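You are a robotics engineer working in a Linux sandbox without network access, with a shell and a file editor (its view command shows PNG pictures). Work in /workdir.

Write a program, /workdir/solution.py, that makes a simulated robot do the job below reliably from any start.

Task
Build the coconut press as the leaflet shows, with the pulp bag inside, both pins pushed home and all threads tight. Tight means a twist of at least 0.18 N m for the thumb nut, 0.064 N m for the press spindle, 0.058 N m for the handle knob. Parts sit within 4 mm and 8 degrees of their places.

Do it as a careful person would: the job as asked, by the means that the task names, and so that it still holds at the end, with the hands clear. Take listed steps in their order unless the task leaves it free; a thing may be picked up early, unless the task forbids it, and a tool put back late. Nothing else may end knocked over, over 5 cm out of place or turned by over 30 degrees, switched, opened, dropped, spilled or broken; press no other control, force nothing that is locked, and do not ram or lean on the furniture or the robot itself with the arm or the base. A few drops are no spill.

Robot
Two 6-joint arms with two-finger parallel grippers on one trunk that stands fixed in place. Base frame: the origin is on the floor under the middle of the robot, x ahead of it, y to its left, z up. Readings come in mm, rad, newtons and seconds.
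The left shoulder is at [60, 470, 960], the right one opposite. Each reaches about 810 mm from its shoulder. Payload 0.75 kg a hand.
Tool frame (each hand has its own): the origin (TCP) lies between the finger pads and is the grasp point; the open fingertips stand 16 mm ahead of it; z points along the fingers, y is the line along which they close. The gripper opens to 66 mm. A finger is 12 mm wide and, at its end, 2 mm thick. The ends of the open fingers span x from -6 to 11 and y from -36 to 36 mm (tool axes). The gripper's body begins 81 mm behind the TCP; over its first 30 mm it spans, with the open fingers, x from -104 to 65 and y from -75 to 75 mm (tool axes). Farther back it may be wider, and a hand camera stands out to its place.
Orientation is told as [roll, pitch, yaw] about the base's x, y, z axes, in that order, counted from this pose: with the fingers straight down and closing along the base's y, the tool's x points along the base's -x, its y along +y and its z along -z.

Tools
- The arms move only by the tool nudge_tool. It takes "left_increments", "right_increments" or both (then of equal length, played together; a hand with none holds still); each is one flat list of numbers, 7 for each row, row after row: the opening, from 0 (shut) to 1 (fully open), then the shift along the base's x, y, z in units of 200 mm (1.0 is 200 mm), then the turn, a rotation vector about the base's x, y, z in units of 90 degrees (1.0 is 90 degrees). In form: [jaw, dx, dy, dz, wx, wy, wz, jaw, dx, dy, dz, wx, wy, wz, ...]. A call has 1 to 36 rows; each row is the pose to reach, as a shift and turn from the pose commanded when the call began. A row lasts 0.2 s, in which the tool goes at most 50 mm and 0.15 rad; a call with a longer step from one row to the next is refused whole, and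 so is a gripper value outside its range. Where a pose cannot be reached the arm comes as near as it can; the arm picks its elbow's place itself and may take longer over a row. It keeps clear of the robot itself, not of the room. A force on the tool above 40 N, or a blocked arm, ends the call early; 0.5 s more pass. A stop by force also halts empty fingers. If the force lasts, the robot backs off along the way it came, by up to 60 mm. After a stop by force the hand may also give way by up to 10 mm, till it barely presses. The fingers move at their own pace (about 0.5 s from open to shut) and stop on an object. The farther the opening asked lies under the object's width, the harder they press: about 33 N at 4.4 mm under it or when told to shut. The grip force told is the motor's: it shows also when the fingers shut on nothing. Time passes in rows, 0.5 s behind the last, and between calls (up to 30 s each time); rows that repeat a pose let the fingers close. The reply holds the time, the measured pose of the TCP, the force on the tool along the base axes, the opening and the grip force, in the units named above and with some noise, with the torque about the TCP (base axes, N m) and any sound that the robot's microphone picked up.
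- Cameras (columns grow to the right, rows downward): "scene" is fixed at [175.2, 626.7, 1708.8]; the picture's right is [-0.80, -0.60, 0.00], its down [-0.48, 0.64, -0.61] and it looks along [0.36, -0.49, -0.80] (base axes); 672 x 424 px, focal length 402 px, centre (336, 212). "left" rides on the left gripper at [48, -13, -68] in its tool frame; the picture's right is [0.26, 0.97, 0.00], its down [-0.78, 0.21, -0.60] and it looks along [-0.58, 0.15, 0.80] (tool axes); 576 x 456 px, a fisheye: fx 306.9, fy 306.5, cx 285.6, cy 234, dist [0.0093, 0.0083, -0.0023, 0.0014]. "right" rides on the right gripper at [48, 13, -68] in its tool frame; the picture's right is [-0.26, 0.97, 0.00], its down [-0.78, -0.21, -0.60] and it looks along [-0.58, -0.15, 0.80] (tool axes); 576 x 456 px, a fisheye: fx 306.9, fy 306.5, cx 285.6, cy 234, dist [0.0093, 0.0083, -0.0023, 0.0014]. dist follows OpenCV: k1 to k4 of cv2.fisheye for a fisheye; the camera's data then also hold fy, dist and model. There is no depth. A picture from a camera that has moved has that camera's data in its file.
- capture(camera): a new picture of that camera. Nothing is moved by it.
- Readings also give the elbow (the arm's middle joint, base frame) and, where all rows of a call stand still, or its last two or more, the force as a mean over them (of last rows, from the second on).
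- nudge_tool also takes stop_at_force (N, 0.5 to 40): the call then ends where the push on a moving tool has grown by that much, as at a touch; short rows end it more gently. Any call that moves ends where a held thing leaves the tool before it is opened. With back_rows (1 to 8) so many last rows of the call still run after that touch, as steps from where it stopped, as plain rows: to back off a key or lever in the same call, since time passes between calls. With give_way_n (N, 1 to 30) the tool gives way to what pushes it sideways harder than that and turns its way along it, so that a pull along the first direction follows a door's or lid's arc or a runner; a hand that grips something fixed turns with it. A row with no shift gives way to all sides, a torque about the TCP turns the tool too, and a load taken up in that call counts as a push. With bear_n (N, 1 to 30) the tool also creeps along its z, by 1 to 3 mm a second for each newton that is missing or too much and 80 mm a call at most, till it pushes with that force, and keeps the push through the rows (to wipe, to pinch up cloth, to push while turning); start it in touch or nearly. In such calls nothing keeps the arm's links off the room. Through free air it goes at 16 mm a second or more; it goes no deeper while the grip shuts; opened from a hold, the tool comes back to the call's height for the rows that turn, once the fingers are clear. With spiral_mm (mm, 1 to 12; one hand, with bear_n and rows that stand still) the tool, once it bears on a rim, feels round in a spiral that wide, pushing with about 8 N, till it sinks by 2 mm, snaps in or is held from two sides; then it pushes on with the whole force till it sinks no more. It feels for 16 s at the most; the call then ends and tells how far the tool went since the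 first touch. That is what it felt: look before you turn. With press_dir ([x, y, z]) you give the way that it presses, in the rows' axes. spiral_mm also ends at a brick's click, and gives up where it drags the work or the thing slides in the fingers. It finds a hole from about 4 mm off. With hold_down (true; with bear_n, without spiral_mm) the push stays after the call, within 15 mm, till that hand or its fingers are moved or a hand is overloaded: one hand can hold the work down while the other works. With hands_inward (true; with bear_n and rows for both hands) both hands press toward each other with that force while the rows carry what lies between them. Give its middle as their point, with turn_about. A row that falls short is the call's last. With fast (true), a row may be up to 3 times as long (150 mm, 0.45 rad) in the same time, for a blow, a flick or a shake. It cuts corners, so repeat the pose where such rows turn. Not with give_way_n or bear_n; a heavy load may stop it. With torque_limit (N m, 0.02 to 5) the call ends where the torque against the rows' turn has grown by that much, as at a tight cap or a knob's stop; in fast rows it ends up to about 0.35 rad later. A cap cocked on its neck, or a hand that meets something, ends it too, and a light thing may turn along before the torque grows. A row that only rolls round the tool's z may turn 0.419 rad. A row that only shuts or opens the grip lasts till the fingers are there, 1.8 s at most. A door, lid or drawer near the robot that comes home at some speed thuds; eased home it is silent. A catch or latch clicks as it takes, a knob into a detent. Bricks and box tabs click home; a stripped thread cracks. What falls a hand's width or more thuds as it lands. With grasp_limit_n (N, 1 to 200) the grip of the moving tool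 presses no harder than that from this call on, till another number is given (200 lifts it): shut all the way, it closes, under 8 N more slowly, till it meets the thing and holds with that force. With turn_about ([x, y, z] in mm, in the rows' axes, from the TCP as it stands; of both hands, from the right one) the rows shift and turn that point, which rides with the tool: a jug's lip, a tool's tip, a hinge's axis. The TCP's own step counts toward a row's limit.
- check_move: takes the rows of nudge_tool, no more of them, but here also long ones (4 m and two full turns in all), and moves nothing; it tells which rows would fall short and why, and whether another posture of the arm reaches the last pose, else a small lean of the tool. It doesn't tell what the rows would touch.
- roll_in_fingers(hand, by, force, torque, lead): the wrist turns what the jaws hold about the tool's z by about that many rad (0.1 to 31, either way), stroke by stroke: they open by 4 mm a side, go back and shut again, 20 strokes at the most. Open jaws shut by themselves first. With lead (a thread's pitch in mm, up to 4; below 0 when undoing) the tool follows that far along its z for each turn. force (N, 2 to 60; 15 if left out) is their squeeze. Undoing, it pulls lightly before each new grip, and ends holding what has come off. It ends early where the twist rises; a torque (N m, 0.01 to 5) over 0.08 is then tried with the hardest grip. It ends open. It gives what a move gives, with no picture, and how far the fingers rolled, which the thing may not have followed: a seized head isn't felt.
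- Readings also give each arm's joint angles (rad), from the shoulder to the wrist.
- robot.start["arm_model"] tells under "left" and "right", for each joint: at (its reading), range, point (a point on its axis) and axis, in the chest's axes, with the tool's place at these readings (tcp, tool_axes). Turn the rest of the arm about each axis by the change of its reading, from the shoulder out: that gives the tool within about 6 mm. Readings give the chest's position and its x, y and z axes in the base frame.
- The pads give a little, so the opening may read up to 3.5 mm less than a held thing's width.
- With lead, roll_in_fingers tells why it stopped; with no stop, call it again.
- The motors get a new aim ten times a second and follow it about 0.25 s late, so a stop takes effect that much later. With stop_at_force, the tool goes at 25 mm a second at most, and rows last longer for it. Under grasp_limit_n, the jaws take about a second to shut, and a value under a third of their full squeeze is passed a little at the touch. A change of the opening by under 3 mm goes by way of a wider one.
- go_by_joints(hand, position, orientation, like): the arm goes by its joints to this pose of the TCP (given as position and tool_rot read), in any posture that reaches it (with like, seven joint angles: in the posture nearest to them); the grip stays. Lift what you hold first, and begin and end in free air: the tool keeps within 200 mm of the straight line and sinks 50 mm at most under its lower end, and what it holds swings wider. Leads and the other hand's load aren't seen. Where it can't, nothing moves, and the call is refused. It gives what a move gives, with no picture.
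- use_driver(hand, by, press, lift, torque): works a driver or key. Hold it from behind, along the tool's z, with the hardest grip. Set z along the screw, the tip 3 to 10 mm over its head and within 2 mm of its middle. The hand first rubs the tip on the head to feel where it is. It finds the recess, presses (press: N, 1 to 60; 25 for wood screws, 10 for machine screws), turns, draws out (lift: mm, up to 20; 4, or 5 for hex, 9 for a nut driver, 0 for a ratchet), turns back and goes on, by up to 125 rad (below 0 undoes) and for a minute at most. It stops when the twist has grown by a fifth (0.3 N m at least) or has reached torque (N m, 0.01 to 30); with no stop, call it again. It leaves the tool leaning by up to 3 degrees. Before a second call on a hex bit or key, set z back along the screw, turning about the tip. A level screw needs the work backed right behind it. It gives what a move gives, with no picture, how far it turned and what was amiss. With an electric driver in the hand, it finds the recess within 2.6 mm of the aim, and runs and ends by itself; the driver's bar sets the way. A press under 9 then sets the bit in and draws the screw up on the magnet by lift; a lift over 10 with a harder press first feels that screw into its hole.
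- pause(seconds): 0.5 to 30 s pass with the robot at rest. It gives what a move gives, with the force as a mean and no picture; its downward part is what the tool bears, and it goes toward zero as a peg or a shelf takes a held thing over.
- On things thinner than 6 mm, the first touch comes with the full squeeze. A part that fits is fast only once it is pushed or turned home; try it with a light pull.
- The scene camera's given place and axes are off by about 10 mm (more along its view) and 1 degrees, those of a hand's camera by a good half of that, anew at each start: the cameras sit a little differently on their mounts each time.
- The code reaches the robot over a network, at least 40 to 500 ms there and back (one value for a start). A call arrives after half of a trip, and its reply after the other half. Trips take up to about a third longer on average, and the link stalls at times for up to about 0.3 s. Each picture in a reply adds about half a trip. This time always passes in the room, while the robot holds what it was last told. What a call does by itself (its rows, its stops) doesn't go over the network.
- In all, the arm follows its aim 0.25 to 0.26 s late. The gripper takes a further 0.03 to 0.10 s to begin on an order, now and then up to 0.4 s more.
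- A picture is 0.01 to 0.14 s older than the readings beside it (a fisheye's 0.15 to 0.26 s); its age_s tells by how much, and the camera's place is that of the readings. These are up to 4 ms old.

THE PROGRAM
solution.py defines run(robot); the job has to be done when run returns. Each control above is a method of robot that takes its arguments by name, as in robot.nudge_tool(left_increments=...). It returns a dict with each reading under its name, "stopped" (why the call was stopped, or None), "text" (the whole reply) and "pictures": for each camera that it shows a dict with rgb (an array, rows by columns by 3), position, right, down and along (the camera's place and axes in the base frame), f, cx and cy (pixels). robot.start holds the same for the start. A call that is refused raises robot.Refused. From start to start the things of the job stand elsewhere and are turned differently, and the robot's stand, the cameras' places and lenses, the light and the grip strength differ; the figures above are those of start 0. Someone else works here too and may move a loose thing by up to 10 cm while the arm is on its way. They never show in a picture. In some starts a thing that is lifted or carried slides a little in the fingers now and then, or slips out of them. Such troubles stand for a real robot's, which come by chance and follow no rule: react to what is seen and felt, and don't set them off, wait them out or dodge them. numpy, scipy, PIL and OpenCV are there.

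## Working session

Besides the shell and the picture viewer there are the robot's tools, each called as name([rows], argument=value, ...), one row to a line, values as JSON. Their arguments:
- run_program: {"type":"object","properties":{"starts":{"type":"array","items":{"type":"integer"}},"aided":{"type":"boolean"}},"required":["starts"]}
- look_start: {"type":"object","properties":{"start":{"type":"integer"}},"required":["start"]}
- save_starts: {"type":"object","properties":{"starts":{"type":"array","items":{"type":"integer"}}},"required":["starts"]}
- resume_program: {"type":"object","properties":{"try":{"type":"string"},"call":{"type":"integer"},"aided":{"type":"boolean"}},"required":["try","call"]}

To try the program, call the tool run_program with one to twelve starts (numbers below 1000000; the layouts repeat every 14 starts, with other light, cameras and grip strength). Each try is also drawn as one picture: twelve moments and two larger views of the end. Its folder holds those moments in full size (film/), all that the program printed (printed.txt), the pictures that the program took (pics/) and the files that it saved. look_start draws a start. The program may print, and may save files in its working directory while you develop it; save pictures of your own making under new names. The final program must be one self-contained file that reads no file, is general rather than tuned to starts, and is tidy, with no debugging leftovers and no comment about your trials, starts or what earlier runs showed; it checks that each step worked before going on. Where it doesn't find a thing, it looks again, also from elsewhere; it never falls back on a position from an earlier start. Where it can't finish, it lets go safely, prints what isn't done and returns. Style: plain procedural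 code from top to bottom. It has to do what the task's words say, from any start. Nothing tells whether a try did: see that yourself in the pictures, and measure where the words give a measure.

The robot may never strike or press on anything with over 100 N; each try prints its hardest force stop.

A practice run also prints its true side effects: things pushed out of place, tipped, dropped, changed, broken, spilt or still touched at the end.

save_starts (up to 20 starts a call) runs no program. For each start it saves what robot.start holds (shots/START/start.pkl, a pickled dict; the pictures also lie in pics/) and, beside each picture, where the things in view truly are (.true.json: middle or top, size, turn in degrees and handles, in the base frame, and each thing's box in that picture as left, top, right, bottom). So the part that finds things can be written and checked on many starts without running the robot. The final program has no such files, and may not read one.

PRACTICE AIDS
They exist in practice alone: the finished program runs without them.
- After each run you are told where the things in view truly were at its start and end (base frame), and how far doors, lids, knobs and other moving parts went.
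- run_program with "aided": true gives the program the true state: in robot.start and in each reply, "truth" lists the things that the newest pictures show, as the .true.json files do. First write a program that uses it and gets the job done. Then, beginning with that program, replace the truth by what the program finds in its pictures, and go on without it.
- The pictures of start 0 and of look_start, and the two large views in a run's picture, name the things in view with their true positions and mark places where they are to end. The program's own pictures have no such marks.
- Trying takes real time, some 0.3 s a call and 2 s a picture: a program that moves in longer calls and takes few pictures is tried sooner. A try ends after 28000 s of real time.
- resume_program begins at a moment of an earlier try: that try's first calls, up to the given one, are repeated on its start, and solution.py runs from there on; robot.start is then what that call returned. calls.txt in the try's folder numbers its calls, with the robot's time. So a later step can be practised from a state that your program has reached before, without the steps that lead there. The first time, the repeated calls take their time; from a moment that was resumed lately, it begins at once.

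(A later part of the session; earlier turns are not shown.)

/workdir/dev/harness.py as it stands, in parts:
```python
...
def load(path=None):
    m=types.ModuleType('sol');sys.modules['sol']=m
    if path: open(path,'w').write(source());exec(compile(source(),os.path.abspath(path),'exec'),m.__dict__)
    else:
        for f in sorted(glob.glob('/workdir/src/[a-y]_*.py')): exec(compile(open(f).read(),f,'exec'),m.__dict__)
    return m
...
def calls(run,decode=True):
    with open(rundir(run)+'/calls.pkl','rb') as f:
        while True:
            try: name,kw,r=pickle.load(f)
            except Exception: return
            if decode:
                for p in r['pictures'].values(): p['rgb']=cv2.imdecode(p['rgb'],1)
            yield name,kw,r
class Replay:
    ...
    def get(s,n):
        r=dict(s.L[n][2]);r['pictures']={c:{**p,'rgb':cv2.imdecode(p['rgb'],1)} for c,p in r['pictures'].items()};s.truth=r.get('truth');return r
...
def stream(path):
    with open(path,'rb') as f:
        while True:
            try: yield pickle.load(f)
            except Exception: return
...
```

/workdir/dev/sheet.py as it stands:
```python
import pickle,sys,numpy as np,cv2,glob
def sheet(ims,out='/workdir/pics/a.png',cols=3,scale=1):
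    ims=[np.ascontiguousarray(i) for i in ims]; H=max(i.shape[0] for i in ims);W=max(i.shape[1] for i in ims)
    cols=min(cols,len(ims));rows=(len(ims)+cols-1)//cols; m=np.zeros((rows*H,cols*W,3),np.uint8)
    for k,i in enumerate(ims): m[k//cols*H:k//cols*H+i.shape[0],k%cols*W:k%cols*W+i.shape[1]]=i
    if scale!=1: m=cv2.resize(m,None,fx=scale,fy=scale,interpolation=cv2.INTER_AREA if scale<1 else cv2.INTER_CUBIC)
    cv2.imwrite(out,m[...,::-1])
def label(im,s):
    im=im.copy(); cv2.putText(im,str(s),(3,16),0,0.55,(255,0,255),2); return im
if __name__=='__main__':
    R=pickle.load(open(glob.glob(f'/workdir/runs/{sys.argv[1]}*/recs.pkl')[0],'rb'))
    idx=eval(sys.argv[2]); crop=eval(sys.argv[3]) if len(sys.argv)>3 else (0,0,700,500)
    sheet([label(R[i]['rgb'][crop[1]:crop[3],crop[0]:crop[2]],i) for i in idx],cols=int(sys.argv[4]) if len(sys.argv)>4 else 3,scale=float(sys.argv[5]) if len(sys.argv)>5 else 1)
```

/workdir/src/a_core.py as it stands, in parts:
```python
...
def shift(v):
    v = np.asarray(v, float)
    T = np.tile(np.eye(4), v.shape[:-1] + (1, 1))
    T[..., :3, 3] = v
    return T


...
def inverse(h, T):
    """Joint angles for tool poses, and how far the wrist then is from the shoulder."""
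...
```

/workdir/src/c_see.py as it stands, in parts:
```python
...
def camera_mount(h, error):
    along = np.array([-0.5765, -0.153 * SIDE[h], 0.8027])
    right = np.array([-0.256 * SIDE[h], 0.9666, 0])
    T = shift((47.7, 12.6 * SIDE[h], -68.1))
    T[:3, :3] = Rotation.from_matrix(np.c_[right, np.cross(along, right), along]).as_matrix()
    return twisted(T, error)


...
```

```bash
cd /workdir/src; cat c_see.py
```

```text
# ---------------------------------------------------------------- what is known, and how pictures improve it

LOOSE = np.array([2, 2, 2, 0.06, 0.06, 0.06])
FLAT = np.array([1, 1, 0.01, 2e-5, 2e-5, 0.006])


def put(name, T, spread, holder=None):
    """Note a part's pose (in the tool's frame if a hand holds it) and how unsure it is."""
    if name not in PART:
        count = len(FILTER['x'])
        FILTER.update(x=np.pad(FILTER['x'], (0, 6)), cov=np.pad(FILTER['cov'], (0, 6)))
        PART[name] = dict(slot=np.arange(count, count + 6), built=False, tries=0)
    part = PART[name]
    part.update(T=T, holder=holder, lost=False, doubt=False)
    FILTER['cov'][part['slot']] = FILTER['cov'][:, part['slot']] = 0
    loosen(name, spread)


def loosen(name, spread, pivot=None):
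    part = PART[name]
    root = np.diag(spread) if pivot is None else lever(part['T'][:3, 3] - pivot) * spread
    FILTER['cov'][np.ix_(part['slot'], part['slot'])] += root @ root.T


def pose(name):
    part = PART[name]
    return tool(part['holder']) @ part['T'] if part['holder'] else part['T']


def shape_of(name):
    return SHAPES[name.split()[0]]


def camera_mount(h, error):
    along = np.array([-0.5765, -0.153 * SIDE[h], 0.8027])
    right = np.array([-0.256 * SIDE[h], 0.9666, 0])
    T = shift((47.7, 12.6 * SIDE[h], -68.1))
    T[:3, :3] = Rotation.from_matrix(np.c_[right, np.cross(along, right), along]).as_matrix()
    return twisted(T, error)


def pixels(pic, points):
    """Where points of the room lie in a fisheye picture."""
    X = (points - pic['camera'][:3, 3]) @ pic['camera'][:3, :3]
    r = np.hypot(X[..., 0], X[..., 1]) + 1e-9
    angle = np.arctan2(r, X[..., 2])
    scale = angle * np.polyval([*pic['dist'][::-1], 1], angle * angle) / r
    return X[..., :2] * scale[..., None] * (pic['f'], pic['fy']) + (pic['cx'], pic['cy'])


def place_camera(pic):
    h = pic['hand']
    pic['tool'] = forward(h, pic['read'] + joint_error(h))
    pic['camera'] = pic['tool'] @ camera_mount(h, FILTER['x'][ARM[h]['slot'][:6]])


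def attend(pic):
    """Turn to a picture: the joints' play is forgotten as far as the arm has moved since the last one."""
    arm = ARM[pic['hand']]
    slot = arm['slot'][12:]
    keep = 0.85 * np.exp(-norm(pic['read'] - arm['seen_from']) / 0.5)
    FILTER['x'][slot] *= keep
    FILTER['cov'][slot] *= keep
    FILTER['cov'][:, slot] *= keep
    FILTER['cov'][slot, slot] += (1 - keep ** 2) * JOINT_PLAY ** 2
    arm['seen_from'] = pic['read']
    place_camera(pic)
    clear = np.zeros(pic['rgb'].shape[:2], np.uint8)
    cv2.circle(clear, (int(pic['cx']), int(pic['cy'])), 315, 1, -1)
    clear[:4] = clear[-4:] = clear[:, :4] = clear[:, -4:] = 0
    sections = [(16, -2, 8, 0, 2), (-10, -11, 13.2, 2, 13.3), (-36, -21, 19, 5, 24), (-42, -24, 25, 6, 27),
                (-50, -26, 27, 7, 29), (-58, -22, 22, 7, 29), (-70, -18, 18, 7, 29)]
    for s in (-1, 1):
        for pair in zip(sections, sections[1:]):
            corners = [(x, s * (pic['width'] / 2 + y), z) for z, *size in pair for x in size[:2]
                       for y in np.linspace(*size[2:], 4)]
            hull = cv2.convexHull(pixels(pic, apply(pic['tool'], np.array(corners))).round().astype(np.int32))
            cv2.fillConvexPoly(clear, hull, 0)
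    pic['clear'] = cv2.erode(clear, np.ones((7, 7), np.uint8)) > 0


def balanced(rgb, gain):
    """The picture without its colour cast; what is overexposed stays white."""
    return np.minimum(cv2.transform(rgb, np.diag(gain)), np.uint8(255 * min(gain.min(), 1)))


def snap(h):
    """A new picture from a hand's camera."""
    pic = dict(RIG['robot'].capture(camera=h)['pictures'][h])
    T = shift(pic['position'])
    T[:3, :3] = Rotation.from_matrix(np.c_[pic['right'], pic['down'], pic['along']]).as_matrix()
    pic.update(hand=h, width=ARM[h]['width'], read=inverse(h, T @ inv(camera_mount(h, np.zeros(6))))[0],
               rgb=balanced(cv2.GaussianBlur(np.asarray(pic['rgb'], np.uint8), (0, 0), 0.6), ARM[h]['gain']))
    ARM[h]['read'], pic['other arm'] = pic['read'], balls_now(OTHER[h])
    attend(pic)
    return pic


def shade(points, eye, solids, skin):
    """Which points the solids, less a skin, hide from the eye."""
    ray = eye - points
    ray = np.where(np.abs(ray) < 1e-9, 1e-9, ray)
    hidden = np.zeros(len(points), bool)

    def slab(axis, low, high):
        return np.sort([(low - points[:, axis]) / ray[:, axis], (high - points[:, axis]) / ray[:, axis]], axis=0)

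    def cylinder(centre, radius):
        start = points[:, :2] - centre
        a, b = (ray[:, :2] ** 2).sum(1), (start * ray[:, :2]).sum(1)
        root = np.sqrt(np.maximum(b * b - a * ((start ** 2).sum(1) - radius ** 2), 0))
        return np.array([-b - root, root - b]) / a

    for is_round, x, y, a, b, z0, z1 in solids:
        spans = [cylinder((x, y), b - skin)] if is_round else [slab(0, x - a + skin, x + a - skin),
                                                               slab(1, y - b + skin, y + b - skin)]
        spans = np.array(spans + [slab(2, z0 + skin, z1 - skin)])
        enter, leave = spans[:, 0].max(0, initial=0), spans[:, 1].min(0, initial=1)
        hit = leave > enter
        if is_round and a:
            bore = cylinder((x, y), a + skin)
            hit &= (enter < bore[0]) | (leave > bore[1])
        hidden |= hit
    return hidden


def in_sight(pic, name, T, local):
    """For points of a part: their places in the room and in the picture, and whether they can be seen."""
    eye, points = pic['camera'][:3, 3], apply(T, local)
    uv = pixels(pic, points)
    if name == 'fingers':
        return points, uv, np.all((uv > 8) & (uv < np.array(pic['clear'].shape[::-1]) - 8), axis=1)
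    centres, radii = pic['other arm'][0][0] - eye, pic['other arm'][1]
    far = norm(points - eye, axis=1, keepdims=True)
    along = (points - eye) @ centres.T / far
    behind_arm = (along > 0) & (along < far) & ((centres ** 2).sum(1) - along ** 2 < (radii + 1) ** 2)
    seen = sample(pic['clear'], uv) & ~behind_arm.any(1)
    others = [(other, pose(other)) for other, part in PART.items() if other != name and not part['lost']]
    for other, U in [(name, T)] + others:
        if not seen.any():
            break
        sight, off = T[:3, 3] - eye, U[:3, 3] - eye
        apart = norm(off - sight * np.clip(off @ sight / (sight @ sight), 0, 1))
        if apart < shape_of(other)['radius'] + shape_of(name)['radius']:
            start = points[seen] if other == name else points[seen] + (eye - points[seen]) * 0.015
            skin = -1.2 if other != name and PART[other]['holder'] == pic['hand'] else 0.25
            seen[seen] = ~shade(apply(inv(U), start), at(inv(U), eye), shape_of(other)['solids'], skin)
    return points, uv, seen


def sample(image, uv):
    return image[np.clip(uv[..., 1] + 0.5, 0, image.shape[0] - 1).astype(np.int32),
                 np.clip(uv[..., 0] + 0.5, 0, image.shape[1] - 1).astype(np.int32)]


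def expected_edges(pic, name, T):
    """Visible edge samples: pixel, normal, pixel shift per twist of the part, and distance from the camera."""
    edges = finger_edges(pic['width']) if name == 'fingers' else shape_of(name)['edges']
    along, radius = edges[:, 3:6], edges[:, 6:]
    toward = at(inv(T), pic['camera'][:3, 3]) - edges[:, :3]
    toward -= along * (toward * along).sum(1, keepdims=True)
    far = norm(toward, axis=1, keepdims=True) + 1e-9
    sine = np.minimum(np.abs(radius) / far, 1)
    local = edges[:, :3] + (np.abs(radius) * sine * toward + radius * np.sqrt(1 - sine ** 2) * np.cross(along, toward)) / far
    points, uv, seen = in_sight(pic, name, T, local)
    points, uv = points[seen], uv[seen]
    slope = np.stack([pixels(pic, points + 0.01 * axis) - uv for axis in np.eye(3)], -1) / 0.01
    tangent = np.einsum('nij,nj->ni', slope, along[seen] @ T[:3, :3].T)
    normal = tangent[:, ::-1] * (-1, 1) / (norm(tangent, axis=1, keepdims=True) + 1e-12)
    slope = np.concatenate([slope, np.cross((points - T[:3, 3])[:, None], slope)], -1)
    return uv, normal, slope, norm(points - pic['camera'][:3, 3], axis=1)


def grain(pic):
    """Edge direction at every pixel, as cosine and sine of twice its angle, scaled by how clear the edge is."""
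    if 'grain' not in pic:
        image = cv2.GaussianBlur(np.log(pic['rgb'].astype(np.float32) + 25), (0, 0), 0.6)
        image = cv2.transform(image, 2 * np.eye(3) - 0.4)
        gx, gy = cv2.Sobel(image, -1, 1, 0, scale=1 / 8), cv2.Sobel(image, -1, 0, 1, scale=1 / 8)
        xx, xy, yy = [cv2.transform(a * b, np.ones((1, 3))) for a, b in ((gx, gx), (gx, gy), (gy, gy))]
        size = np.sqrt(xx + yy)
        field = cv2.merge([xx - yy, 2 * xy]) / (size * (size + 0.05) + 1e-9)[..., None]
        pic['grain'] = (127 * cv2.GaussianBlur(field, (0, 0), 1.2)).astype(np.int8)
    return pic['grain']


def best_twist(pics, views, cov):
    """The twist, among all that are likely, that lays the edge samples best on the pictures' edges."""
    stride = sum(len(view[0]) for view in views) // 200 + 1
    views = [[column[::stride] for column in view] for view in views]
    root = np.linalg.cholesky(cov + 1e-12 * np.eye(6))
    across = np.vstack([np.einsum('na,nak->nk', normal, slope) for _, normal, slope, _ in views]) @ root
    _, size, axes = np.linalg.svd(across / np.sqrt(len(across)), full_matrices=False)
    step = 1.5
    while np.prod(2 * (2.8 * size // step) + 1) > 40000:
        step *= 1.1
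    ticks = [np.arange(-n, n + 1) * step / (s + 1e-9) for s, n in zip(size, 2.8 * size // step)]
    grid = np.stack(np.meshgrid(*ticks), -1).reshape(-1, 6)
    grid = grid[(grid ** 2).sum(1) < 13]
    twists = (grid @ axes @ root.T).astype(np.float32)
    score = 0
    for pic, (uv, normal, slope, _) in zip(pics, views):
        moved = (twists @ slope.reshape(-1, 6).T.astype(np.float32)).reshape(len(twists), -1, 2) + np.float32(uv)
        wanted = np.c_[normal[:, 0] ** 2 - normal[:, 1] ** 2, 2 * normal.prod(1)].astype(np.float32)
        score = score + sample(grain(pic), moved).reshape(len(twists), -1) @ wanted.ravel()
    return twists[np.argmax(score * (1 - 0.01 * (grid ** 2).sum(1)))].astype(float)


def edge_offsets(pic, uv, normal, window):
    """How far along each normal the nearest clear edge lies, and how clear it is (0 to 1)."""
    steps = np.arange(-int(2.5 * window) - 1, int(2.5 * window) + 1.1, 0.5)
    colour = 0
    for aside in (-1.5, 0, 1.5):
        grid = np.float32((uv + aside * normal[:, ::-1] * (-1, 1))[:, None] + steps[:, None] * normal[:, None])
        colour = colour + cv2.remap(pic['rgb'], grid, None, cv2.INTER_CUBIC, borderMode=cv2.BORDER_REPLICATE) / 3
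    change = norm(colour[:, 2:] - colour[:, :-2], axis=2) / (colour.mean((1, 2))[:, None] + 25)
    before, here, after = change[:, :-2], change[:, 1:-1], change[:, 2:]
    peak = (here >= before) & (here > after) & (here > 0.02)
    offset = steps[2:-2] + 0.25 * peak * (before - after) / np.minimum(before - 2 * here + after, -1e-9)
    clarity = peak * here / (here + 0.06)
    best = np.arange(len(uv)), np.argmax(clarity * np.exp(-0.3 * (offset / window) ** 2), axis=1)
    return offset[best], clarity[best]


def fit(pics, name, T, cov):
    """Fit a part's edges to pictures. Gives its pose, the information on it, and the share of edges that matched."""
    def look_at(U):
        pairs = [(pic, expected_edges(pic, name, U)) for pic in pics]
        return [pair for pair in pairs if len(pair[1][0]) >= 10]

    pairs = look_at(T)
    if not pairs:
        return T, None, 0.
    twist, prior = best_twist(*zip(*pairs), cov), inv(cov + 1e-12 * np.eye(6))
    for window in (3, 1.8, 1.2, 1):
        pairs = look_at(twisted(T, twist))
        if not pairs:
            return T, None, 0.
        columns = [(np.einsum('na,nak->nk', normal, slope), *edge_offsets(pic, uv, normal, window), far)
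                   for pic, (uv, normal, slope, far) in pairs]
        rows, offset, clarity, far = [np.concatenate(column) for column in zip(*columns)]
        noise = np.hypot(0.6 * window, 50 / far)
        step = np.zeros(6)
        for _ in range(4):
            weight = 0.15 * clarity / (noise ** 2 + (offset - rows @ step) ** 2)
            information = rows.T @ (rows * weight[:, None])
            step = np.linalg.solve(information + prior, rows.T @ (weight * offset) - prior @ twist)
        twist = twist + step
    match = np.mean(np.minimum(2 * clarity, 1) * (np.abs(offset - rows @ step) < 1.4 * noise))
    return twisted(T, twist), information, match


def observe(pic, name, least=0.45, hint=None):
    """Correct the part's pose and the arms' errors by the newest picture. Tells whether the part was seen."""
    h, cov = pic['hand'], FILTER['cov']
    holder = h if name == 'fingers' else PART[name]['holder']
    q = {h: pic['read'] + joint_error(h), OTHER[h]: joints(OTHER[h])}
    carrier = forward(holder, q[holder]) if holder else np.eye(4)
    T = carrier if name == 'fingers' else carrier @ PART[name]['T']
    J = np.zeros((6, len(cov)))
    J[:, ARM[h]['slot'][:6]] = -lever(T[:3, 3] - pic['camera'][:3, 3]) @ np.kron(np.eye(2), pic['tool'][:3, :3])
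    J[:, ARM[h]['slot'][6:]] = -np.tile(jacobian(h, q[h], T[:3, 3]), 2)
    if holder:
        J[:, ARM[holder]['slot'][6:]] += np.tile(jacobian(holder, q[holder], T[:3, 3]), 2)
    if name != 'fingers':
        J[:, PART[name]['slot']] = np.kron(np.eye(2), carrier[:3, :3])
    expected = J @ cov @ J.T + np.diag(np.repeat([0.1, 0.0005], 3) ** 2)
    found, information, match = fit([pic], name, T if hint is None else pic['camera'] @ hint, expected)
    twist = twist_between(T, found)
    surprise = twist @ np.linalg.solve(expected, twist)
    note('  saw', name, match, 'chi %.0f' % surprise, twist[:3], twist[3:] / DEG, seen=(pic, name, found, match))  #DEV
    if match < least or surprise > 50:
        return False
    gain = cov @ J.T @ inv(expected)
    change = gain @ twist
    cov -= gain @ (expected - inv(inv(expected) + information)) @ gain.T
    FILTER['cov'] = (cov + cov.T) / 2
    FILTER['x'][:36] += change[:36]
    for part in PART.values():
        part['T'] = twisted(part['T'], change[part['slot']])
    place_camera(pic)
    return True


def slacken(name, mm):
    """Allow for the part having moved by about so much; the base takes along what is built on it."""
    part, angle = PART[name], min(mm / shape_of(name)['radius'], mm / 40)
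    if part['holder']:
        loosen(name, mm * np.array([1, 0.1, 1, 0.007, 0.03, 0.007]), PAD)
    elif name == 'base':
        root = np.zeros((len(FILTER['cov']), 6))
        for other in [part] + [other for other in PART.values() if other['built']]:
            root[other['slot']] = lever((other['T'] - part['T'])[:3, 3]) * mm * FLAT
        FILTER['cov'] += root @ root.T
    else:
        loosen(name, (mm, mm, mm / 2, angle, angle, angle))


def spot(pic, name, *steps):
    """Look for a part in a picture, allowing step by step for its having moved by about so many mm."""
    for mm in steps:
        before = FILTER['cov'].copy()
        slacken(name, mm)
        if observe(pic, name, (0.55 if name == 'base' else 0.45) + 0.12 * (mm < steps[-1])):
            return True
        FILTER['cov'] = before
    return False


def steadied(pic):
    """The new picture, with its camera's place corrected by the big things in it."""
    for name in ('fingers', 'rack', 'board'):
        observe(pic, name, 0.55)
    pic['base'] = not PART['base']['doubt'] and spot(pic, 'base', 0.7, 4)
    if PART['bar']['built'] and not PART['base']['doubt']:
        pic['base'] |= observe(pic, 'bar', 0.55)
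    return pic


def sight(h):
    return steadied(snap(h))
```

```bash
cd /workdir/runs; for d in 027*; do echo $d $(stat -c %y $d/sol.py | cut -c12-19) $(stat -c %y $d/log.txt | cut -c12-19) $(grep CHECKPOINT $d/log.txt | tail -1) $(grep -c capture $d/calls.txt); done; ls 027_start31; grep CHECKPOINT 027_start31/log.txt | tr '\n' ';'; ls -l --time-style=full-iso 027_start31/ck/*.npy | awk '{print substr($7,1,8),$9}' | sort | tr '\n' ' ' | sed 's/027_start31.ck.//g'
```

```text
027_start28 07:39:23 08:05:04 312 761 CHECKPOINT pin 1 cpu 86.34 88
027_start29 07:40:01 08:13:59 351 814 CHECKPOINT pin 1 cpu 97.47 131
027_start30 07:39:22 08:12:44 328 857 CHECKPOINT pin 1 cpu 93.00 129
027_start31 07:40:01 09:37:23 1566 3395 CHECKPOINT end cpu 127.38 270
027_start32 07:39:19 08:11:02 382 784 CHECKPOINT cup cpu 96.09 132
027_start33 07:38:43 09:14:34 1391 2852 CHECKPOINT end cpu 140.66 282
027_start34 07:39:20 08:24:36 506 1124 CHECKPOINT sieve cpu 126.35 266
027_start35 07:38:43 08:15:10 264 571 CHECKPOINT pin 1 cpu 85.25 208
027_start37 07:38:43 08:19:48 508 1047 CHECKPOINT bag cpu 93.54 160
027_start38 07:40:02 08:21:47 394 979 CHECKPOINT pin 2 cpu 104.79 142
027_start40 07:38:43 09:35:21 1724 3449 CHECKPOINT end cpu 151.25 308
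027_start41 07:40:00 08:20:41 646 1430 CHECKPOINT bar cpu 115.01 173
calls.pkl
calls.txt
ck
film
film.png
log.txt
n0
pics
printed.txt
seen.pkl
sol.py
solution.py
87 183 CHECKPOINT drag cpu 72.16;161 407 CHECKPOINT column 1 cpu 82.47;199 499 CHECKPOINT column 2 cpu 83.86;252 606 CHECKPOINT pin 1 cpu 85.88;283 671 CHECKPOINT pin 2 cpu 87.07;332 779 CHECKPOINT cup cpu 89.44;355 824 CHECKPOINT sieve cpu 90.75;379 870 CHECKPOINT pan cpu 92.19;406 923 CHECKPOINT dish cpu 93.50;433 980 CHECKPOINT barrel cpu 94.59;463 1037 CHECKPOINT bag cpu 95.72;497 1108 CHECKPOINT disc cpu 97.34;533 1202 CHECKPOINT bar cpu 98.58;581 1304 CHECKPOINT washer 1 cpu 100.84;614 1368 CHECKPOINT washer 2 cpu 102.03;644 1426 CHECKPOINT nut 1 cpu 103.08;673 1484 CHECKPOINT screw nut 1 cpu 104.53;798 1775 CHECKPOINT nut 2 cpu 106.86;824 1828 CHECKPOINT screw nut 2 cpu 108.15;950 2121 CHECKPOINT spindle cpu 110.35;981 2185 CHECKPOINT screw spindle cpu 112.31;1210 2660 CHECKPOINT handle cpu 117.30;1250 2752 CHECKPOINT knob cpu 121.14;1283 2819 CHECKPOINT screw knob cpu 122.31;1566 3395 CHECKPOINT end cpu 127.38;07:49:36 87.npy 07:54:36 161.npy 07:57:12 199.npy 08:00:26 252.npy 08:02:07 283.npy 08:04:55 332.npy 08:06:07 355.npy 08:07:30 379.npy 08:08:57 406.npy 08:10:22 433.npy 08:11:48 463.npy 08:13:30 497.npy 08:16:19 533.npy 08:19:29 581.npy 08:21:04 614.npy 08:22:27 644.npy 08:24:01 673.npy 08:34:57 798.npy 08:36:23 824.npy 08:49:10 950.npy 08:50:55 981.npy 09:08:37 1210.npy 09:10:38 1250.npy 09:12:43 1283.npy 09:37:23 1566.npy 
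```

```bash
cd /workdir/dev; ./R 027_start33 3000 | cut -c1250-; ./R 027_start40 3500 | cut -c1250-; ./R 027_start38 3500 | cut -c1250-; grep -h "TIGHT hard" ../runs/027*/log.txt; ./S 027_31 1283 1570 | tail -8 | cut -c1-300
```

```text
right hand): the force on the tool passed its limit at 40 N (t> <1147 STOPPED stopped in row 6 (right hand): the force on the tool passed its limit at 40 N> <1149 TEXT right hand out of reach, approached as far as the arm can: row 8 (row 8: joint 2> <1149 STOPPED None ['right hand out of reach, approached as far as the arm can: row 8 (row > <1150 TEXT stopped (right hand): the force on the tool passed its limit at 40 N (the readin> <1150 FAILED the right arm was stopped> handle@1196 knob@1232(0.9,5.7,2) <1385 TIGHT hard 42:11 80:8 118:20 151:32 199:18 231:32 270:32 312:31 360:20 395:14 435:27 > <1390 TIGHT knob True 0.98 -0.02 0.02>

 (right hand): the force on the tool passed its limit at 40 N > <825 FAILED the right arm was stopped on its way> <828 TEXT stopped in row 6 (right hand): the force on the tool passed its limit at 40 N (th> <828 STOPPED stopped in row 6 (right hand): the force on the tool passed its limit at 40 N > ~bar@860 washer1@895 <919 FAILED the place for the washer 2 was not seen> <930 LOCATE base 0.56 [386.3 -43.5 740. ] 1.00> <934 FAILED the place for the washer 2 was not seen> <947 LOCATE base 0.58 [386.4 -43.6 739.9] 1.00> washer2@966 ~~nut1@1005(0.9,7.8,1) <1130 TIGHT nut 1 True 0.21 -1.21 0.02> nut2@1153(2.3,7.7,1) <1309 TIGHT nut 2 True 3.01 -0.97 0.02> <1326 FAILED the spindle slipped out of the fingers> <1339 LOCATE spindle 0.48 [681.4 -35. 741.1] 1.00> spindle@1377(1.8,17.3,1) <1470 TIGHT spindle True 1.85 1.83 0.00> handle@1510(1.8,-0.5,0) knob@1534(0.7,4.6,1) <1718 TIGHT hard 23:20 66:22 96:34 141:34 178:34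 225:25 262:28 305:23 340:24 380:33 422:12 > <1723 TIGHT knob True 0.30 -0.70 0.02>

.9 22.5 740.9] 1.00> ~pin1@394(1.1,2.3,0) ~~~~<423 FAILED the pin 2 does not go in> ~~~~<446 FAILED the pin 2 does not go in> ~~~~<471 FAILED the pin 2 does not go in> ~~~~<496 FAILED the pin 2 does not go in> ~~~~<522 FAILED the pin 2 does not go in> ~~~~<550 FAILED the pin 2 does not go in>
1560 3383 TIGHT hard 35:2 80:15 115:4 160:3 198:-1 237:13 277:2 316:22 353:13 396:32 437:-4 474:29 514:13 549:26
1385 2840 TIGHT hard 42:11 80:8 118:20 151:32 199:18 231:32 270:32 312:31 360:20 395:14 435:27 477:16 522:9 559:14
1718 3438 TIGHT hard 23:20 66:22 96:34 141:34 178:34 225:25 262:28 305:23 340:24 380:33 422:12 465:17 505:15 549:19

1283 PLACED knob 1.29 4.94 0.96
1283 STROKE left 50.00 120.00 -19 @5.8| -10 @5.9| -5 @5.8| -15 @5.6| 4 @5.2| -8 @5.0| 5 @4.6| -8 @4.3| 3 @4.1| -8 @3.9| -1 @3.5| 6 @3.2| -26 @2.9| 2 @3.0| -9 @2.4| -26 -3 -9 -3 @2.0| -10 -22 -21 -24 -16 6 0 1 @1.6| -9 5 0 -29 -7 0 2 15 @1.1| 12 9 8 2 -5 -11 6 10 6 1 -3 @0.9| 3 1 9 1 -2 -7 2 0 21(3mm
1560 TIGHT hard 35:2 80:15 115:4 160:3 198:-1 237:13 277:2 316:22 353:13 396:32 437:-4 474:29 514:13 549:26
1565 TIGHT knob True 1.78 -0.09 0.01
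```

```bash
cd /workdir/dev; cat S; for s in 31 33 40; do echo == $s; ./S 027_$s 600 1800 | grep -v "PLACED [bdwh]" | cut -c1-900; done
```

```text
#!/bin/bash
# S run from to : screwing log in short
./L $1 ${2:-0} ${3:-99999} "PLACED|FAILED|TEXT|started|pulled|STROKE|stroke|TIGHT|wigg|step|SQUARE" | python3 -c "
import sys,re,numpy as np
o=''
for l in sys.stdin:
    w=re.sub(r'[][]',' ',l).split()
    if w[1]=='step': d=np.hypot(float(w[4]),float(w[5]));o+=' %d'%round(100*float(w[3]))+('(%.0fmm)'%d if d>2.5 else '')
    elif w[1]=='stroke': o+=' @%.1f|'%float(w[5])
    elif w[1]=='wiggled': o+='~'
    else: o+='\n'+l.strip()[:130]
print(o)"
== 31

668 started [1.5 -2.1 -2.9] 13 0.04
673 PLACED nut 1 1.21 6.42 0.80
673 STROKE right 0.00 300.00 9 @6.6| 7 @5.6| 1 @4.4| 2 @3.2| 4 6 1 3 2 4 -2 8 4 7 4 3 10 6 3 @2.1| 5 2 1 2 0 3 11 3 3 6 5 5 4 7 6 5 -1 0 5 6 @1.1| 9 6 8 6 5 7 4 4 -3 3 6 5 4 17 35 25 27 28 29 27 27 21 13 30 34 @-0.1|
798 TIGHT nut 1 True 1.52 -0.65 0.02
819 started [0.3 -0.3 -3.6] 11 0.01
824 PLACED nut 2 0.96 5.79 0.41
824 STROKE left 0.00 300.00 5 @5.9| 1 @4.8| 9 @3.8| 6 @2.9| 0 8 7 5 2 4 2 5 6 -4 5 5 4 -2 3 1 6 1 -4 3 @1.7| -2 0 1 0 -1 -2 -3 4 -1 3 3 2 7 3 1 3 6 8 9 10 @0.6| 7 11 -3 5 -3 -7 8 5 0 -2 1 2 -2 5 5 12 19 11 28 35 31 @-0.3|
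950 TIGHT nut 2 True 0.46 -1.43 0.01
976 started [4.2 -0.9 -0.2] 6 0.04
981 PLACED spindle 0.45 17.15 0.75
981 STROKE left 45.00 120.00 -6 @17.5| -7 @16.2| 0(3mm) @14.8| 4 @13.4| 6 @12.2| -7(3mm) @10.9| -3(3mm) @9.5| -5 @8.2| -6 @6.8| -15 @5.5| -12 @4.2| 3 15 0 @2.9| 12 20 5 6 -1 -1 0 2 4 11 @2.0| -1 1 -7 2 -5 10 -3 18 3 2 @1.7| 14 14 17 4 8 -1 11 -3 1 7 3 @1.6| 9 15 7 -1 5 9 0 -1 4 12 11 @1.4| 5 4 2 -3 -2 15 0 21 -2 15 @1.4| 13 13 10 -3 14 5 1 10 9 6 7 14 14 3 22 @1.3| 8 19 -4 8 -11 25 -6 -4 6 4 @1.4| 7 5 -5 -1 2 13 6 18 23 @1.1|
1210 TIGHT spindle True 1.05 0.81 0.01
1218 SQUARE 25.92 [75 123 166 135 90 86 69 35 26 25 37 33 34 29 28 41 53 68]
1278 started [1.2 -2.8 1.] 7 0.14
1283 PLACED knob 1.29 4.94 0.96
1283 STROKE left 50.00 120.00 -19 @5.8| -10 @5.9| -5 @5.8| -15 @5.6| 4 @5.2| -8 @5.0| 5 @4.6| -8 @4.3| 3 @4.1| -8 @3.9| -1 @3.5| 6 @3.2| -26 @2.9| 2 @3.0| -9 @2.4| -26 -3 -9 -3 @2.0| -10 -22 -21 -24 -16 6 0 1 @1.6| -9 5 0 -29 -7 0 2 15 @1.1| 12 9 8 2 -5 -11 6 10 6 1 -3 @0.9| 3 1 9 1 -2 -7 2 0 21(3mm) @0.6| 5 9 6 6 -6 -7 -3 3 14(3mm) @0.2| 8 8 6 5 18 3 -8 10 13 -16 7 18 @-0.1| 10 8 1 10 10 -1 0 9(3mm) -8(3mm) -2 9 @0.0| 9 7 16 14 @0.1|
1560 TIGHT hard 35:2 80:15 115:4 160:3 198:-1 237:13 277:2 316:22 353:13 396:32 437:-4 474:29 514:13 549:26
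1565 TIGHT knob True 1.78 -0.09 0.01
== 33

786 started [0.2 0.5 -2.9] 5 -0.09
791 PLACED nut 1 0.51 6.57 0.46
791 STROKE left 5.00 300.00 2 @6.6| -3 @5.2| 8 @4.3| 6 @3.4| -3 2 -1 2 5 -7 4 6 2 2 7 @2.3| 4 3 -5 4 6 -1 3 2 6 2 3 4 8 8 -2 0 3 -3 4 10 @1.1| 2 2 6 -3 3 8 0 0 4 3 1 1 0 7 -5 5 7 0 3 4 @0.2| -1 -3 -3 2 17 37 38 @-0.8|
919 TIGHT nut 1 True 1.79 -0.93 0.01
938 started [-0.9 -1.7 -0.3] 8 0.00
943 PLACED nut 2 1.27 9.49 0.61
943 STROKE right 5.00 300.00 4 @8.9| 8 @7.7| 6 @6.6| 2 @5.6| 6 @4.8| 2 @3.6| 3 5 11 26 17 18 @2.6| 19 20 8(3mm) 40 41 @1.6|
1023 TIGHT nut 2 True 0.66 1.10 0.01
1053 started [-0. 2. -0.9] 8 -0.00
1058 PLACED spindle 0.45 16.69 0.47
1058 STROKE left 25.00 135.00 -2 @16.9| -3 @15.6| -8 @14.0| -5 @12.5| 0 @11.0| -1 @9.5| 2 @8.2| 8 @6.6| -6 @5.1| 9 @3.6| 20 21 @2.1|
1129 TIGHT spindle True 0.42 1.77 0.01
1137 SQUARE -0.93 [56 29 23 24 15 18 31 25 23 43 39 45 51 79 125 182 160 95]
1145 TEXT stopped in row 5 (right hand): the force on the tool passed its limit at 40 N (the readings are from after the stop); th
1147 TEXT stopped in row 6 (right hand): the force on the tool passed its limit at 40 N (the readings are from after the stop); th
1149 TEXT right hand out of reach, approached as far as the arm can: row 8 (row 8: joint 2 at its end (1 is at the shoulder); shor
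1150 TEXT stopped (right hand): the force on the tool passed its limit at 40 N (the readings are from after the stop); the command
1150 FAILED the right arm was stopped
1161 SQUARE 3.51 [136 149 112 57 55 49 42 25 25 33 21 27 23 40 37 33 57 87]
1227 started [-0.6 3.2 1.2] 7 0.03
1232 PLACED knob 0.93 5.66 1.56
1232 STROKE left 30.00 135.00 0 @5.5| -1 @5.2| 5 @5.0| -3 @4.8| 1 @4.3| -2 @3.9| 0(3mm) @3.5| -6 @3.2| 2 @3.0| 2 @2.5| -4 0(3mm) -3 @2.1| -3 0 -3 -6 -12 -10 -10 4 1 @1.8| 2 5 5 -5 -4 6 0 0 8 @1.4| -7 -3 -3 -2 -16 3 6 4 6 @0.9| 2 2 -1 5 0 -4 -1 4 -4 @0.6| 3 -2 -1 -7 10 -9 16 13 @0.2|
1385 TIGHT hard 42:11 80:8 118:20 151:32 199:18 231:32 270:32 312:31 360:20 395:14 435:27 477:16 522:9 559:14
1390 TIGHT knob True 0.98 -0.02 0.02
== 40
~
773 FAILED the bar does not go in~~~~
818 TEXT stopped in row 6 (right hand): the force on the tool passed its limit at 40 N (the readings are from after the stop); the
819 FAILED the bar does not go in
822 TEXT stopped in row 5 (right hand): the force on the tool passed its limit at 40 N (the readings are from after the stop); the
824 TEXT stopped in row 5 (right hand): the force on the tool passed its limit at 40 N (the readings are from after the stop); the
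825 FAILED the right arm was stopped on its way
828 TEXT stopped in row 6 (right hand): the force on the tool passed its limit at 40 N (the readings are from after the stop); the~
919 FAILED the place for the washer 2 was not seen
934 FAILED the place for the washer 2 was not seen
1000 started [-0.5 -1.1 -1.5] 8 0.05
1005 PLACED nut 1 0.87 7.83 0.80
1005 STROKE right 5.00 300.00 3 @7.7| 0 @6.3| 2 @4.9| 2 @3.5| 5 7 7 4 2 2 3 4 8 3 4 2 @2.3| 4 4 2 3 2 6 4 -1 6 6 10 3 -1 6 4 5 -3 2 6 1 @1.1| 6 2 4 9 8 -4 5 4 7 6 4 5 6 5 4 7 2 6 6 15 @-0.0| 20 14 4 39 30 @-1.2|
1130 TIGHT nut 1 True 0.21 -1.21 0.02
1148 started [-1. -0.2 -1.6] 8 0.08
1153 PLACED nut 2 2.26 7.65 0.56
1153 STROKE left 0.00 300.00 7 @6.7| 5 @5.5| 7(3mm) @4.5| 3(3mm) @3.5| 3 6 6 6 10 5 -1 @2.5| 2(3mm) 0(3mm) 0(3mm) 5(3mm) 0 7 5 8 0 4 5 3 -3 7(3mm) 8 -1 @2.0| 9(3mm) 7(3mm) 4(3mm) 9 -1 0(3mm) 1 5(3mm) 6(3mm) 1 5(3mm) 3 6 13(3mm) 20 15(3mm) 46 32(3mm) @0.6|
1309 TIGHT nut 2 True 3.01 -0.97 0.02
1326 FAILED the spindle slipped out of the fingers
1372 started [-0.6 1.2 -0.] 5 0.02
1377 PLACED spindle 1.75 17.31 0.53
1377 STROKE right 5.00 195.00 6 @17.3| 10(3mm) @15.3| 1(3mm) @13.6| 3 @11.4| 7 @9.3| -1 @7.0| 6(4mm) @4.7| 13 15 12 8 23 26 @2.5|
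1470 TIGHT spindle True 1.85 1.83 0.00
1478 SQUARE -178.48 [16 26 43 66 101 119 167 163 87 71 51 38 37 33 18 10 16 17]
1529 started [-0. -0.1 0.5] 11 0.03
1534 PLACED knob 0.67 4.57 0.95
1534 STROKE right 20.00 165.00 -3 @5.4| 1 @4.9| -1 @4.3| -8 @4.0| -5 @3.4| -3 @2.8| -5 @2.5| -3 @2.5| -6 -1 -1 0 1 3 3 2 3 0 0 @1.7| -1 2 -12 3 4 0 5 4 3 -1 4 @1.2| 1 1 -2 5 4 -5 6 -6 1 2 0 @0.7| -3 4 0 -1 -3 2 0 0 1 6 -2 @0.1| -2 -5(3mm) 3(3mm) 16 17 @-0.3|
1718 TIGHT hard 23:20 66:22 96:34 141:34 178:34 225:25 262:28 305:23 340:24 380:33 422:12 465:17 505:15 549:19
1723 TIGHT knob True 0.30 -0.70 0.02
```

```bash
cd /workdir/dev; ./L 027_29 351 367 "saw|grasp|PLAN|grip"; ./L 027_30 338 343 "saw|grasp|PLAN|grip";  ./L 027_38 394 423 "saw|grasp|PLAN|grip|slide|lined|wigg"; python v.py 027_29:366 027_30:342 027_35:277 027_38:408,412 027_33:342
```

```text
351 saw base 0.69 chi 0 [0. -0. 0.2] [0. 0. -0.]
351 saw column 2 0.88 chi 0 [0.7 -0.2 -0.5] [0.1 -0.4 0.1]
351 grasp pin 1 [('left', inf, 140), ('right', 4.5, 35)]
351 PLAN pin 1 4.47 pick
355 saw base 0.62 chi 0 [0.5 -0.4 0.1] [0. -0. -0.]
355 saw base 0.60 chi 0 [1.7 -0. 0.1] [0. -0. 0.2]
355 saw pin 1 0.87 chi 0 [0. 0. 1.3] [0. -0.2 -1.4]
358 saw pin 1 0.82 chi 0 [-0.1 -0. -0.2] [0. 0.2 0.1]
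362 grip pin 1 14.80 16 [0.4 -0. -0.4]
364 saw base 0.83 chi 0 [-0. 0.2 0.1] [0. -0. 0.]
364 saw pin 1 0.75 chi 0 [-0.3 0. 0.4] [0. 0.2 -0.2]
366 saw base 0.51 chi 4 [1.4 -1.6 0.5] [-0. -0.1 -1.3]
366 saw base 0.48 chi 1 [2.7 -1.9 0.3] [-0. -0. -0.6]
366 saw pin 1 0.71 chi 0 [-0.4 -0.6 0.6] [0.1 -0.5 -0.6]
366 saw pin 1 0.81 chi 0 [-0.4 -0.4 0.4] [0. -0.2 -0.3]
338 grip pin 1 14.40 16 [-0.2 0. 0.6]
340 saw pin 1 0.82 chi 0 [0.6 -0.1 -0.8] [-0. 0.7 -0.1]
342 saw base 0.49 chi 1 [0.1 0.5 0.5] [0. -0. 0.1]
342 saw base 0.45 chi 2 [3.2 0.9 0.3] [0. -0. 1.3]
342 saw pin 1 0.89 chi 0 [-0. -0. -0.2] [0. 0.4 -0.1]
342 saw pin 1 0.89 chi 0 [-0.1 0. -0.1] [-0. 0.1 -0.]
394 saw base 0.72 chi 0 [-0.2 -0.1 0.1] [-0. -0. -0.]
394 saw pin 1 0.85 chi 0 [-0.5 0.4 0.1] [0. -0.4 -0.3]
394 grasp pin 2 [('left', inf, 140), ('right', 2.4, 45)]
394 PLAN pin 2 2.42 pick
398 saw pin 2 0.83 chi 1 [-0.7 -1.3 0.4] [-0. 1.6 0.9]
401 saw pin 2 0.86 chi 0 [-0.6 0. -0.1] [-0. 0.2 -0.3]
404 grip pin 2 14.80 16 [-0.6 0. 0.]
406 saw pin 2 0.75 chi 1 [-0.2 -0.4 -1.7] [-0. 0.3 -0.1]
408 saw base 0.56 chi 1 [-0. 0.8 0.6] [0.1 -0. 0.]
408 saw base 0.64 chi 2 [-1. 0.4 0.7] [0.1 -0. 1.]
408 saw pin 2 0.77 chi 0 [-0.2 -0. -0.8] [-0. 0.9 -0.1]
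408 saw pin 2 0.78 chi 0 [-0.1 -0. -0.4] [-0. 0.4 -0.]
410 saw base 0.70 chi 0 [-0.1 -0.1 0.2] [0. -0. 0.1]
410 saw pin 2 0.89 chi 0 [-0.1 -0. 0.1] [0. 0.2 -0.]
412 saw base 0.69 chi 0 [-0.1 0.1 0.2] [0. -0. 0.]
412 saw pin 2 0.74 chi 0 [-0.1 -0. -0.3] [-0.1 0.4 -0.1]
413 lined [-1.2 0. 0.3 -0.1 0.4 -0.]
414 slide [-2.5 2.9 38.4] 32.80
415 wiggled [-2.7 1.8 38.7]
416 slide [-3.5 2.1 38.4] 31.68
417 wiggled [-3.1 0.9 38.7]
418 slide [-3.5 1.5 38.6] 31.66
419 wiggled [-3.2 2.5 38.5]
420 slide [-3.6 3.2 38.3] 31.55
421 wiggled [-4.2 2.5 38.7]
422 slide [-3.5 2.9 38.5] 31.66
```

View /workdir/pics/a.png

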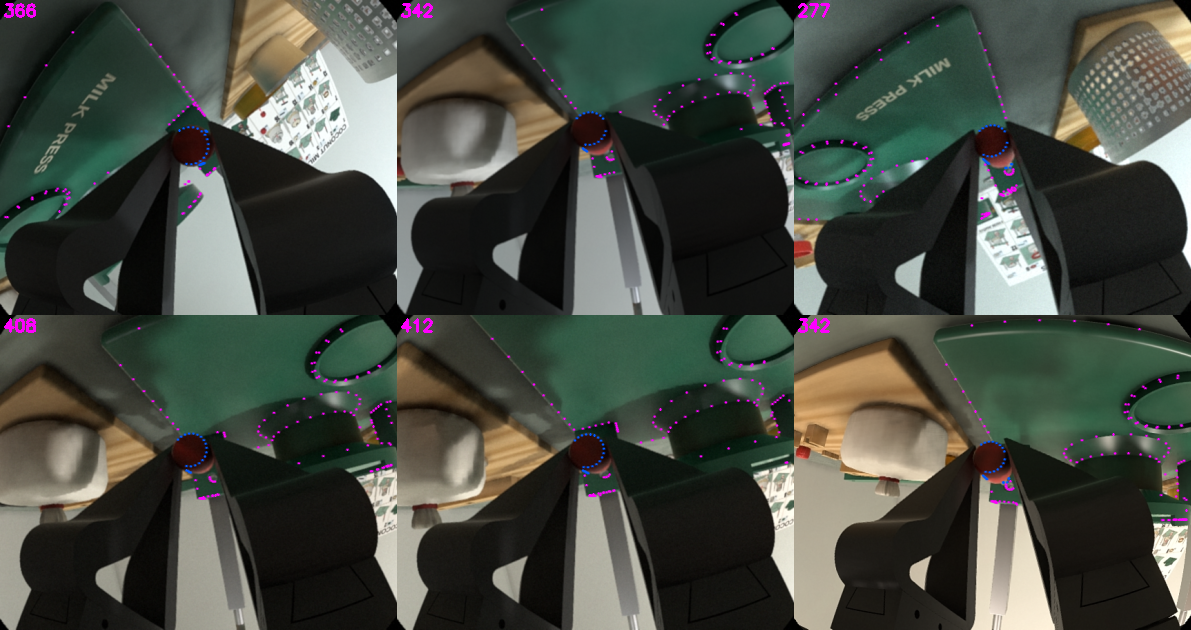

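```bash
cd /workdir/dev; cat tr.py; python tr.py 027_38 408 440 "pin|base|column" | cut -c1-420; ./L 027_38 423 440 "saw|lined|slide"; python v.py 027_38:427,429,432,434 027_33:380,383
```

```text
"""tr.py run a b regex : true places at the pictures"""
from harness import *
run=sys.argv[1].replace('_','_start');a,b=int(sys.argv[2]),int(sys.argv[3]);n0=int(open(rundir(run)+'/n0').read());last=None
for n,(name,kw,r) in enumerate(calls(run,False),n0):
    if a<=n<=b and name=='capture':
        t=r['truth'];t=t.get('things',t) if isinstance(t,dict) else t
        o=['%s %s y%d t%d'%(x['name'].split()[-1],np.int32(x['centre']),x['yaw'],x['tilt']) for x in t if re.search(sys.argv[4],x['name'])]
        if o!=last: print(n,*o,sep=' | ')
        last=o
408 | base [440  19 775] y-89 t0 | column [471 115 849] y-89 t0 | pin [462 115 786] y-85 t88 | column [475 -76 849] y-89 t0 | pin [410 -76 782] y-90 t96
410 | base [440  19 775] y-89 t0 | column [471 115 849] y-89 t0 | pin [462 115 786] y-85 t88 | column [475 -76 849] y-89 t0 | pin [422 -76 783] y-89 t95
412 | base [440  19 775] y-89 t0 | column [471 115 849] y-89 t0 | pin [462 115 786] y-85 t88 | column [475 -76 849] y-89 t0 | pin [428 -74 783] y-88 t94
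425 | base [440  19 775] y-89 t0 | column [471 115 849] y-89 t0 | pin [462 115 786] y-85 t88 | column [475 -76 849] y-89 t0 | pin [413 -75 784] y-89 t93
428 | base [440  19 775] y-89 t0 | column [471 115 849] y-89 t0 | pin [462 115 786] y-85 t88 | column [475 -76 849] y-89 t0 | pin [425 -75 785] y-88 t92
430 | base [440  19 775] y-89 t0 | column [471 115 849] y-89 t0 | pin [462 115 786] y-85 t88 | column [475 -76 849] y-89 t0 | pin [425 -75 786] y-88 t92
432 | base [440  19 775] y-89 t0 | column [471 115 849] y-89 t0 | pin [462 115 786] y-85 t88 | column [475 -76 849] y-89 t0 | pin [425 -72 783] y-88 t93
434 | base [440  19 775] y-89 t0 | column [471 115 849] y-89 t0 | pin [462 115 786] y-85 t88 | column [475 -76 849] y-89 t0 | pin [426 -72 784] y-88 t93
425 saw base 0.65 chi 1 [0.1 -0.1 0.3] [0.1 -0. 0.]
425 saw base 0.65 chi 1 [0. -0.2 0.4] [0.1 -0. 0.]
425 saw pin 2 0.83 chi 0 [-0.4 -0.1 -0.] [-0. 0.1 -0.1]
425 saw pin 2 0.78 chi 0 [-0.2 -0. -0.1] [-0. 0.2 -0.1]
428 saw base 0.45 chi 1 [-0.8 0.4 0.] [0. 0. -0.]
428 saw base 0.74 chi 1 [-2.9 1.2 -0.] [0. 0. -0.6]
428 saw pin 2 0.30 chi 0 [0.8 0.2 -0.4] [0. 0.1 0.1]
430 saw base 0.70 chi 1 [0.6 0.5 0.1] [0. -0. 0.]
430 saw pin 2 0.59 chi 1 [0.7 -1.3 0.1] [0.1 -0.1 -1.]
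432 saw base 0.70 chi 0 [0.1 0. 0.1] [0. -0. 0.]
432 saw pin 2 0.47 chi 0 [-0.1 -0.5 -0.2] [0. 0.4 -0.3]
433 lined [-0.4 -0.2 0.4 0.2 0.5 -0.3]
434 saw base 0.66 chi 0 [0.1 0. 0.] [0. -0. -0.]
434 saw base 0.65 chi 0 [0.1 0.1 0.] [0. -0. -0.1]
434 saw pin 2 0.54 chi 0 [0. -0.1 -0.4] [-0. 0.4 -0.1]
435 lined [-0.2 -0. 0.6 0.2 0.8 -0.3]
436 slide [-2.3 0.2 35.3] 31.83
437 slide [-3.8 1.7 35.4] 28.31
439 slide [-3.9 2.2 35.5] 28.58
```

View /workdir/pics/a.png

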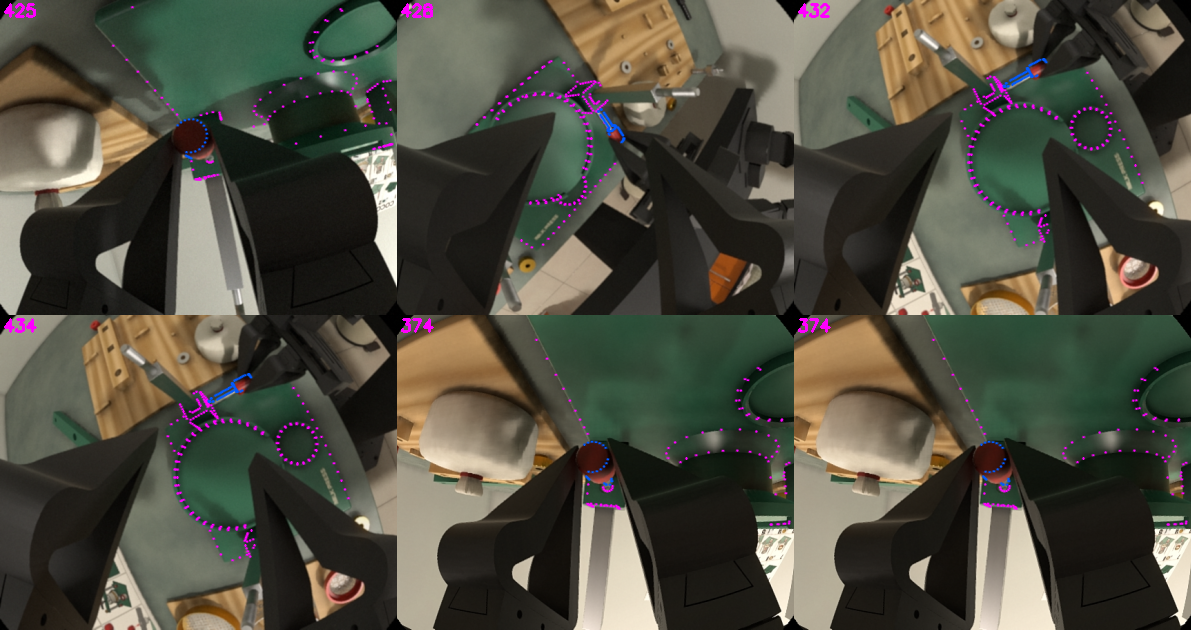

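```bash
cd /workdir/dev; cat t8.py; cat > k1.py <<'E'
"""collect sightings with truth"""
from off import *
S=load()
for d in sorted(glob.glob('/workdir/runs/%s_*'%sys.argv[1])):
    run=os.path.basename(d);seen={};out=[]
    for s in stream(d+'/seen.pkl'): seen.setdefault(s[0],[]).append(s)
    for n,(name,kw,r) in enumerate(calls(run,False)):
        if name=='capture' and n in seen and len(seen[n])<12:
            h=kw['camera'];p=r['pictures'][h];T=S.shift(p['position']);T[:3,:3]=S.Rotation.from_matrix(np.c_[p['right'],p['down'],p['along']]).as_matrix()
            q=S.inverse(h,T@S.inv(S.camera_mount(h,np.zeros(6))))[0];t=r['truth'];t=t.get('things',t) if isinstance(t,dict) else t
            for s in seen[n]: out.append(dict(n=n,h=h,q=q,name=s[1],match=s[2],T=s[3],cam=s[4],truth=t))
    pickle.dump(out,open('/tmp/s_%s.pkl'%run,'wb'))
    o=[]
    for h in S.HANDS:
        e=np.array([s['T'][:3,3]+(0,0,35)-t['centre'] for s in out if s['h']==h and s['name']=='base' and s['match']>.62 for t in s['truth'] if 'base' in t['name']])
        if len(e): o.append('%s n%d %s sd %s'%(h[0],len(e),np.median(e,0),e.std(0)))
    print(run,*o)
E
python k1.py 027
```

```text
from off import *
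S=load();R=Replay(sys.argv[1],S);S.note=lambda *a,**k:0;S.start_up(R);pics=S.calibrate()
pickle.dump((packed(pics),S.ARM,S.PART,S.FILTER),open('cal.pkl','wb'))
027_start28 l n21 [3.6 0.8 0.4] sd [0.6 0.5 0.5] r n15 [4.2 1.5 0.9] sd [0.4 0.9 0.4]
027_start29 l n24 [ 6.1 -1.7  0.3] sd [0.7 0.7 0.3] r n39 [6.3 0.5 0.8] sd [0.9 1.2 0.3]
027_start30 l n17 [ 0.1 -2.7  1. ] sd [0.5 0.7 0.4] r n38 [ 0.3 -2.9  0.9] sd [0.5 1.6 0.3]
027_start31 l n89 [4.8 4.3 0.6] sd [0.6 0.6 0.2] r n72 [4.4 4.3 0.5] sd [0.8 1.  0.2]
027_start32 l n37 [1.4 3.5 0.3] sd [0.7 1.3 0.3] r n31 [1.5 5.2 0.3] sd [0.6 1.9 0.2]
027_start33 l n111 [-4.7 -3.4  0.5] sd [0.8 1.2 0.2] r n73 [-5.  -3.   0.6] sd [1.  0.8 0.2]
027_start34 l n30 [-0.9  1.3  0.6] sd [0.9 0.7 0.4] r n40 [-0.3  2.5  0.6] sd [2.  1.2 0.5]
027_start35 l n16 [ 2.3 -2.6  0.2] sd [0.8 1.2 0.1] r n25 [ 1.5 -2.4  0.3] sd [0.8 1.2 0.2]
027_start37 l n47 [-5.3  8.9  0.5] sd [0.4 0.6 0.2] r n29 [-5.   8.8  0.5] sd [1.1 1.1 0.3]
027_start38 l n44 [2.7 2.8 0.3] sd [0.5 1.3 0.3] r n41 [2.6 3.2 0.5] sd [1.5 1.4 0.3]
027_start40 l n89 [0.  0.9 0.4] sd [0.9 1.1 0.3] r n114 [-0.3  0.1  0.1] sd [1.1 1.5 0.2]
027_start41 l n50 [ 3.  -1.   0.5] sd [0.9 0.7 0.2] r n66 [2.6 0.1 0.5] sd [0.8 0.9 0.3]
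```

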